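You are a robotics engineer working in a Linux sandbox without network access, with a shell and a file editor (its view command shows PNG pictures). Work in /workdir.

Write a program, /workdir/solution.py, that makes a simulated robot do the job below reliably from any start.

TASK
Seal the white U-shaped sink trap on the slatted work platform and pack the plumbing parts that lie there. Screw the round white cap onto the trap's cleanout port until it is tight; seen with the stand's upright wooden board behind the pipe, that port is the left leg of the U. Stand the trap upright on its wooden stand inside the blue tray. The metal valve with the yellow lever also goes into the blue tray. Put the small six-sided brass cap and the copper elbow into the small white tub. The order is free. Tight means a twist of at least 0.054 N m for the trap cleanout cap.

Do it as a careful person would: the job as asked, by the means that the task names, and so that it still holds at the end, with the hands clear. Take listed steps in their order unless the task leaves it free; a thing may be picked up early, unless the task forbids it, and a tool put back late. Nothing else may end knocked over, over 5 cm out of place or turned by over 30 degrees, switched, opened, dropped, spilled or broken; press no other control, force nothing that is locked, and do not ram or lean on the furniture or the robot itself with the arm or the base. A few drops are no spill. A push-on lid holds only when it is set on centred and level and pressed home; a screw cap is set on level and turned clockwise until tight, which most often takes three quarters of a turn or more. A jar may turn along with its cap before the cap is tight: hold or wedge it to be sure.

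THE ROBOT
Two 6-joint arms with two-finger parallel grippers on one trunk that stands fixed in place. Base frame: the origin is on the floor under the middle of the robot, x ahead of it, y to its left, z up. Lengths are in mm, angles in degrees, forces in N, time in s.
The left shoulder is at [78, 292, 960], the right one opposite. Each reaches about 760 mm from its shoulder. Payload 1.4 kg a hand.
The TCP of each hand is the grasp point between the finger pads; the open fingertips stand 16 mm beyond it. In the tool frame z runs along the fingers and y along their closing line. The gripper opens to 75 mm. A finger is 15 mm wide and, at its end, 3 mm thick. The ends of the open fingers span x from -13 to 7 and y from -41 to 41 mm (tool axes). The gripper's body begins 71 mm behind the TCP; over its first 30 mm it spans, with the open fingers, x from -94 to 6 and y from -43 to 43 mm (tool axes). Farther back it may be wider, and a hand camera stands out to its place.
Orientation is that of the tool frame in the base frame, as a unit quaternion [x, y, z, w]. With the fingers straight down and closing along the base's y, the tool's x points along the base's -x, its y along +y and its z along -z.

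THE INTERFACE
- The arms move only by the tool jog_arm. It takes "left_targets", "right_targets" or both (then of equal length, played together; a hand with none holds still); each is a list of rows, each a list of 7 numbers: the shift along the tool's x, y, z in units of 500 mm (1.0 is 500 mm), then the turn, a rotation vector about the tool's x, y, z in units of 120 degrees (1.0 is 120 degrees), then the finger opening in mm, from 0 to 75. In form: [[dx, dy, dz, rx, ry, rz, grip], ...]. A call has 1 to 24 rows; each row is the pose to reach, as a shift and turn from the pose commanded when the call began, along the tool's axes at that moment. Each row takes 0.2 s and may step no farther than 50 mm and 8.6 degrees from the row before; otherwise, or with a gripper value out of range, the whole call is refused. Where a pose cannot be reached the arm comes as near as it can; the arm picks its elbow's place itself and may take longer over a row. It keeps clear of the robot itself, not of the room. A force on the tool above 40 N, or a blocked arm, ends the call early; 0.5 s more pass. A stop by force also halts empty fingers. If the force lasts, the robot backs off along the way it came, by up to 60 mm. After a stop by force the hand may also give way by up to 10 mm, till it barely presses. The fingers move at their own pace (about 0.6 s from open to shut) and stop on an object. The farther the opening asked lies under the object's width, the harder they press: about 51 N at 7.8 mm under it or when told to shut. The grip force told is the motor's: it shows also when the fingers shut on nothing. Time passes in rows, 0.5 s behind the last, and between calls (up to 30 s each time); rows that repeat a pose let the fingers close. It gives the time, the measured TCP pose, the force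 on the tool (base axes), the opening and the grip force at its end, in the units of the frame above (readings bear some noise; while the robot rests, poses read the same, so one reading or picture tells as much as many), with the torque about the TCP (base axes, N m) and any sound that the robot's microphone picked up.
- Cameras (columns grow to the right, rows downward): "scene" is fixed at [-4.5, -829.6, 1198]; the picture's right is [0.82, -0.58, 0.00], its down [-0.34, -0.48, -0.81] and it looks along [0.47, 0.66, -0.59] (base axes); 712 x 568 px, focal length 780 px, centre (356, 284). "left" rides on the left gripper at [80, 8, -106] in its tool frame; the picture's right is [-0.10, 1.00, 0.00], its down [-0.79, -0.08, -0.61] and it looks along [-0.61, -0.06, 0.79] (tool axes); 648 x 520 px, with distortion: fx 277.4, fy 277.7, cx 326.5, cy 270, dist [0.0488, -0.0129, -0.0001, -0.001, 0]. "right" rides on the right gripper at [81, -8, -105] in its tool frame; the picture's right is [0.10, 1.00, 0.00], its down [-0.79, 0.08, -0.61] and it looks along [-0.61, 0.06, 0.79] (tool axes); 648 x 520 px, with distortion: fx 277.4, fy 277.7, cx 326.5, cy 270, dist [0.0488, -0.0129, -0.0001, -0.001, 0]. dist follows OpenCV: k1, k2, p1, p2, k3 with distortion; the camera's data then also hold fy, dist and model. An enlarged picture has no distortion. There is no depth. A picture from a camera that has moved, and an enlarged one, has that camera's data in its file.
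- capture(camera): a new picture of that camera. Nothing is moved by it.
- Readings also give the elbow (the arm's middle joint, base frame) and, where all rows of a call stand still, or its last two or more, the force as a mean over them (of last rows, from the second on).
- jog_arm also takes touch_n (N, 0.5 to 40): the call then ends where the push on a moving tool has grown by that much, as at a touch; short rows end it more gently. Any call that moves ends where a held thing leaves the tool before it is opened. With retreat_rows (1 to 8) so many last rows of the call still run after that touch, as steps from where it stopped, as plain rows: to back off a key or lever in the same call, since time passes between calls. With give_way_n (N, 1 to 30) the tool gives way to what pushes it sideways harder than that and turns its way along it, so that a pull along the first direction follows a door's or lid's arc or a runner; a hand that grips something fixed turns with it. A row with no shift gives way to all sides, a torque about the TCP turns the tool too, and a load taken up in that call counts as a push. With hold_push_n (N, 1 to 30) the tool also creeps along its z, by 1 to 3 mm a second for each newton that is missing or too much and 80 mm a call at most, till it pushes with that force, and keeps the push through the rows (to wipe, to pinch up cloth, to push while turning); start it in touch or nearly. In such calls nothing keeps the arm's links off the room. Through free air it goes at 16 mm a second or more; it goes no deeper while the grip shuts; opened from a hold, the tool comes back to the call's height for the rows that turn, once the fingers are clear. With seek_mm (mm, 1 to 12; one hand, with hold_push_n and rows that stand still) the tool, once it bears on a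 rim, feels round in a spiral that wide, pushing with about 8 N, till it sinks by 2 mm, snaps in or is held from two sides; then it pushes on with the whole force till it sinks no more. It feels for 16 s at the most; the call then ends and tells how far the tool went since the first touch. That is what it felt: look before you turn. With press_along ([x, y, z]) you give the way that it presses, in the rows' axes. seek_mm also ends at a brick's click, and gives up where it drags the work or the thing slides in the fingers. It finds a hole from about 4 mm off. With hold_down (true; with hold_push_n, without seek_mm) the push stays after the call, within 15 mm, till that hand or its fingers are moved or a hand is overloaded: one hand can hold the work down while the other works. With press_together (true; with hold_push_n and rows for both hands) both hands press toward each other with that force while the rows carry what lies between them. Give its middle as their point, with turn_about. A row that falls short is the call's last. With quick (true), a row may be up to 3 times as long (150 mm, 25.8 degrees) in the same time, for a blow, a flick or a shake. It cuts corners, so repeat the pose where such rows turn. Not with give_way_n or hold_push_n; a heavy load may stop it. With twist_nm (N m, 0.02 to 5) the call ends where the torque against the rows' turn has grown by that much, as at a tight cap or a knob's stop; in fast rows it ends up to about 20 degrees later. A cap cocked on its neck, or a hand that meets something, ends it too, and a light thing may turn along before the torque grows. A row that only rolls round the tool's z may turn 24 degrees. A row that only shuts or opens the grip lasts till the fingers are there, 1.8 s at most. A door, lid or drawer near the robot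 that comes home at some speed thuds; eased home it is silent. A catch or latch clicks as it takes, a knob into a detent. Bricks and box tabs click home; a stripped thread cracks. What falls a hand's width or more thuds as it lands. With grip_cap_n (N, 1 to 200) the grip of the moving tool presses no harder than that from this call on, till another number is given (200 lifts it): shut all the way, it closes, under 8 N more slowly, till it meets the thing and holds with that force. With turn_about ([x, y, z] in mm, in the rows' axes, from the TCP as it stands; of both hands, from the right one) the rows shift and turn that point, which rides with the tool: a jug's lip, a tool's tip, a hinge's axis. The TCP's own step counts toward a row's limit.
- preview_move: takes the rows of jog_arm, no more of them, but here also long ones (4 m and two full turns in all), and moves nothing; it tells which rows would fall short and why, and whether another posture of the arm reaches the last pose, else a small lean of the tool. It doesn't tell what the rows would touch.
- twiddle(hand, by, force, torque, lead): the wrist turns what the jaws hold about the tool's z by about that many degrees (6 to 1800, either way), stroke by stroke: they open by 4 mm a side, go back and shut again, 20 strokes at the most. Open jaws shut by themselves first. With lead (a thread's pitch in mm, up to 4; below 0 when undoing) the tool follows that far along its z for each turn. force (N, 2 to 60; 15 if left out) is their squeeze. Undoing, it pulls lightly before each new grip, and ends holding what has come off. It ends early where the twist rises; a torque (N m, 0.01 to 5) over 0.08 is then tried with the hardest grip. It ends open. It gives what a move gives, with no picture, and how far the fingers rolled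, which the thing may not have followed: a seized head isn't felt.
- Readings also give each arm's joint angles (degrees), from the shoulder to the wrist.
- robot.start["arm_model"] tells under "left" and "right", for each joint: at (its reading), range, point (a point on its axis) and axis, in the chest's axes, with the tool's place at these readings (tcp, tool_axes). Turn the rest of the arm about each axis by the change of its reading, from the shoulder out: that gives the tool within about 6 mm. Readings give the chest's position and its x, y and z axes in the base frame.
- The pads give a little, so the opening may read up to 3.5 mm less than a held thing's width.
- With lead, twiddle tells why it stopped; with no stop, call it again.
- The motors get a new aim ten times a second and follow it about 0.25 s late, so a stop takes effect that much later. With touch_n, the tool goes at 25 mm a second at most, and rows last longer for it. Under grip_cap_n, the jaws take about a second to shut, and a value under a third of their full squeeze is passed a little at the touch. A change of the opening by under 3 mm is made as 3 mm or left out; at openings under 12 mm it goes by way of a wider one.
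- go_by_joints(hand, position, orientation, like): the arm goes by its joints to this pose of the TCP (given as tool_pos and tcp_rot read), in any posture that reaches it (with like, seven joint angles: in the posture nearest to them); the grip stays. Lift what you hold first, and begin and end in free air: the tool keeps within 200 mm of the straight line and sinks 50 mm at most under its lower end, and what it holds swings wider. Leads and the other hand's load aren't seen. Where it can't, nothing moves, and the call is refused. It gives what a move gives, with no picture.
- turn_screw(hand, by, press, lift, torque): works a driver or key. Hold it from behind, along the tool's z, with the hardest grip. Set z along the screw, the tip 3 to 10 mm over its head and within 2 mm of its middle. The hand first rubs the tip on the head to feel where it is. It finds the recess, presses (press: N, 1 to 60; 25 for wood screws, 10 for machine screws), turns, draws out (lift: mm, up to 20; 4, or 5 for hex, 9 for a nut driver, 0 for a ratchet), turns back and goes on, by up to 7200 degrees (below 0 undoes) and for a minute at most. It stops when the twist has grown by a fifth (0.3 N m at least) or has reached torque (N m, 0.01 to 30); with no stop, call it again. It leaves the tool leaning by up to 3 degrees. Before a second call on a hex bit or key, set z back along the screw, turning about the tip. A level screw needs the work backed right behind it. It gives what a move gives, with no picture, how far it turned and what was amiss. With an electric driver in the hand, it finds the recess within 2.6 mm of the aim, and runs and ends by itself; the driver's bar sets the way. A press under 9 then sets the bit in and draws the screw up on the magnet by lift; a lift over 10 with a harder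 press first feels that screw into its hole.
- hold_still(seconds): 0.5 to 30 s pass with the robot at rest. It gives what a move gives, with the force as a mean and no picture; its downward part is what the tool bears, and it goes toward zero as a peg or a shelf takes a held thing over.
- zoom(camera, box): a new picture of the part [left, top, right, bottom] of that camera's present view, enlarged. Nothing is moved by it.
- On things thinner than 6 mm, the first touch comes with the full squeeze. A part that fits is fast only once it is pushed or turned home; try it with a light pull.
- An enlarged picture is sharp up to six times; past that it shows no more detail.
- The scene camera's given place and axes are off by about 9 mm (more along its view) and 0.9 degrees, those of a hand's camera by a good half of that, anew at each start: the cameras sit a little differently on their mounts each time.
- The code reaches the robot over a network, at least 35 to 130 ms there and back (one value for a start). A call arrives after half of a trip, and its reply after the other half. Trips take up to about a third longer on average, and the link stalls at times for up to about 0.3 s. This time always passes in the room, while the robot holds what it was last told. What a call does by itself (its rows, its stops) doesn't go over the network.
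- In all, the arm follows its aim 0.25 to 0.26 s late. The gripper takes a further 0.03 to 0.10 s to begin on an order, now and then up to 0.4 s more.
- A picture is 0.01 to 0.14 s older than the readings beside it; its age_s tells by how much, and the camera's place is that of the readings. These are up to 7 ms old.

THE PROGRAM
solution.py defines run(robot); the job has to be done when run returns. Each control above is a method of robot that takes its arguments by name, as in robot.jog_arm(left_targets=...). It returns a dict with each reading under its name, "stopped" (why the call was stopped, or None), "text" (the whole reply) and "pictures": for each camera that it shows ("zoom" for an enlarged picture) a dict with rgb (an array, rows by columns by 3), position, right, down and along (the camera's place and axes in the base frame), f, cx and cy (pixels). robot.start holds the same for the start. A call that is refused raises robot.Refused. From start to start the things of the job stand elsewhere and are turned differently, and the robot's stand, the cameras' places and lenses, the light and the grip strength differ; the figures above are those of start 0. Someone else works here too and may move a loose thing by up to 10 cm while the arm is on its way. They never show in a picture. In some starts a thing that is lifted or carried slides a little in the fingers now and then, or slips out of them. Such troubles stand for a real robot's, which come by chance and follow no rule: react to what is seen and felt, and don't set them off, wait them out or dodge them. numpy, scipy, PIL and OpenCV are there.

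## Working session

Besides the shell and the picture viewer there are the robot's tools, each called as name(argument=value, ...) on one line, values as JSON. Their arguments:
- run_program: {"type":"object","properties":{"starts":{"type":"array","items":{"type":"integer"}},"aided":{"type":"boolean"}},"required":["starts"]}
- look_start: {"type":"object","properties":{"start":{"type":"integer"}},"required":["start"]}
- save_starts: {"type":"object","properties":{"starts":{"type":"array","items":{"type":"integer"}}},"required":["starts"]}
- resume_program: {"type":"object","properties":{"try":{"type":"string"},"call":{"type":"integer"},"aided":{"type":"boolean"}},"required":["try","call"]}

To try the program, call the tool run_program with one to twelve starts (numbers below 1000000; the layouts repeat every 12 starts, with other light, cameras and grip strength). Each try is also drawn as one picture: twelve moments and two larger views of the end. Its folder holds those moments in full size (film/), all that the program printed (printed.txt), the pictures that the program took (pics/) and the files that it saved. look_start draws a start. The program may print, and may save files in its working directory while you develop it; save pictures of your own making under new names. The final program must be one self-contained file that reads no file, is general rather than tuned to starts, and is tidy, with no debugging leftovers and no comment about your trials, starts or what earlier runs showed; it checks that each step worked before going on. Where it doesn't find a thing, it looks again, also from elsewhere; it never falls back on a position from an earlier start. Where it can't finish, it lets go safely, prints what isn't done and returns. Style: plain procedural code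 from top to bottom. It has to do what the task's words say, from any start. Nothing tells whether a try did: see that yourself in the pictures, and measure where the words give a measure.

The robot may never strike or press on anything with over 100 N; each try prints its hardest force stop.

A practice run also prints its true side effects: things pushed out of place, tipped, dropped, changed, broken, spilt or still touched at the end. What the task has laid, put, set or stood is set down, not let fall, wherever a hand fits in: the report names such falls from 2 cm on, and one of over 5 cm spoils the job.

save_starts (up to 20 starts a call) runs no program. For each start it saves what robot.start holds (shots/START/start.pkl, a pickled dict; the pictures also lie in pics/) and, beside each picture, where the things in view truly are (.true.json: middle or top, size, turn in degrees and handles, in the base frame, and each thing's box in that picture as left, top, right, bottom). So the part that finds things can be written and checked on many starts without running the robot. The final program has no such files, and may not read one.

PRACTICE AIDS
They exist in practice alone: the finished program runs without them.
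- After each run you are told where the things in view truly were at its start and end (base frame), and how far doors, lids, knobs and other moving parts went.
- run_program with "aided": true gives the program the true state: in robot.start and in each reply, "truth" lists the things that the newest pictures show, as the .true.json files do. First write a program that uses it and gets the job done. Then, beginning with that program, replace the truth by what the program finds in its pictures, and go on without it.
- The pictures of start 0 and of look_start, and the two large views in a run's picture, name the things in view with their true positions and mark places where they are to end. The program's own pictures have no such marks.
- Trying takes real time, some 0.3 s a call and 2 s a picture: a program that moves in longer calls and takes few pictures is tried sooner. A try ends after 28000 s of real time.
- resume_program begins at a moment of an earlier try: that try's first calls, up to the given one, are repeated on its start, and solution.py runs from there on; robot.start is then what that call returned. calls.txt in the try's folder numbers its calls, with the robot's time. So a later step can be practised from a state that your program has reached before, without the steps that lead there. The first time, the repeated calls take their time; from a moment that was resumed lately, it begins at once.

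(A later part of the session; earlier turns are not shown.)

View /workdir/m.png

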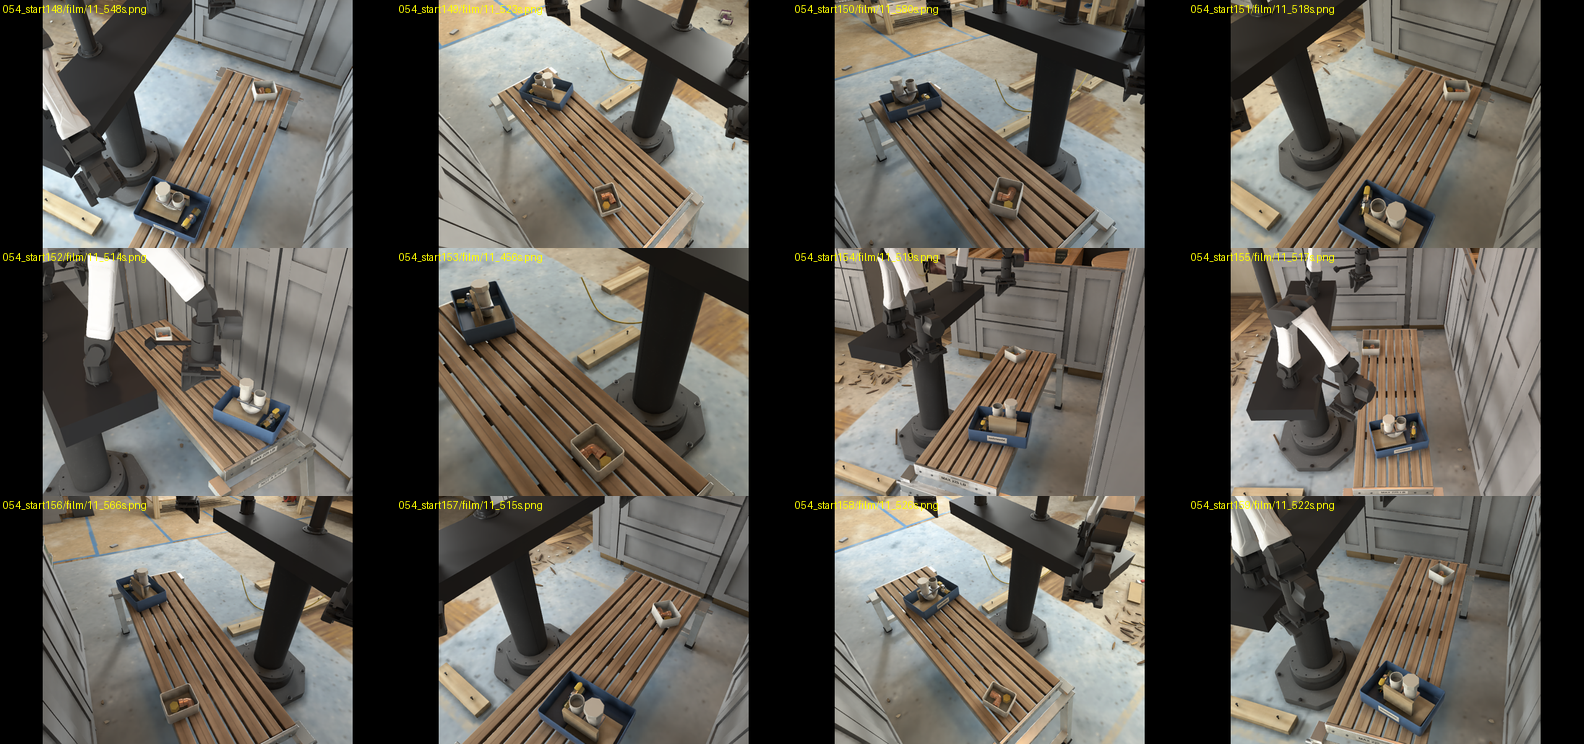

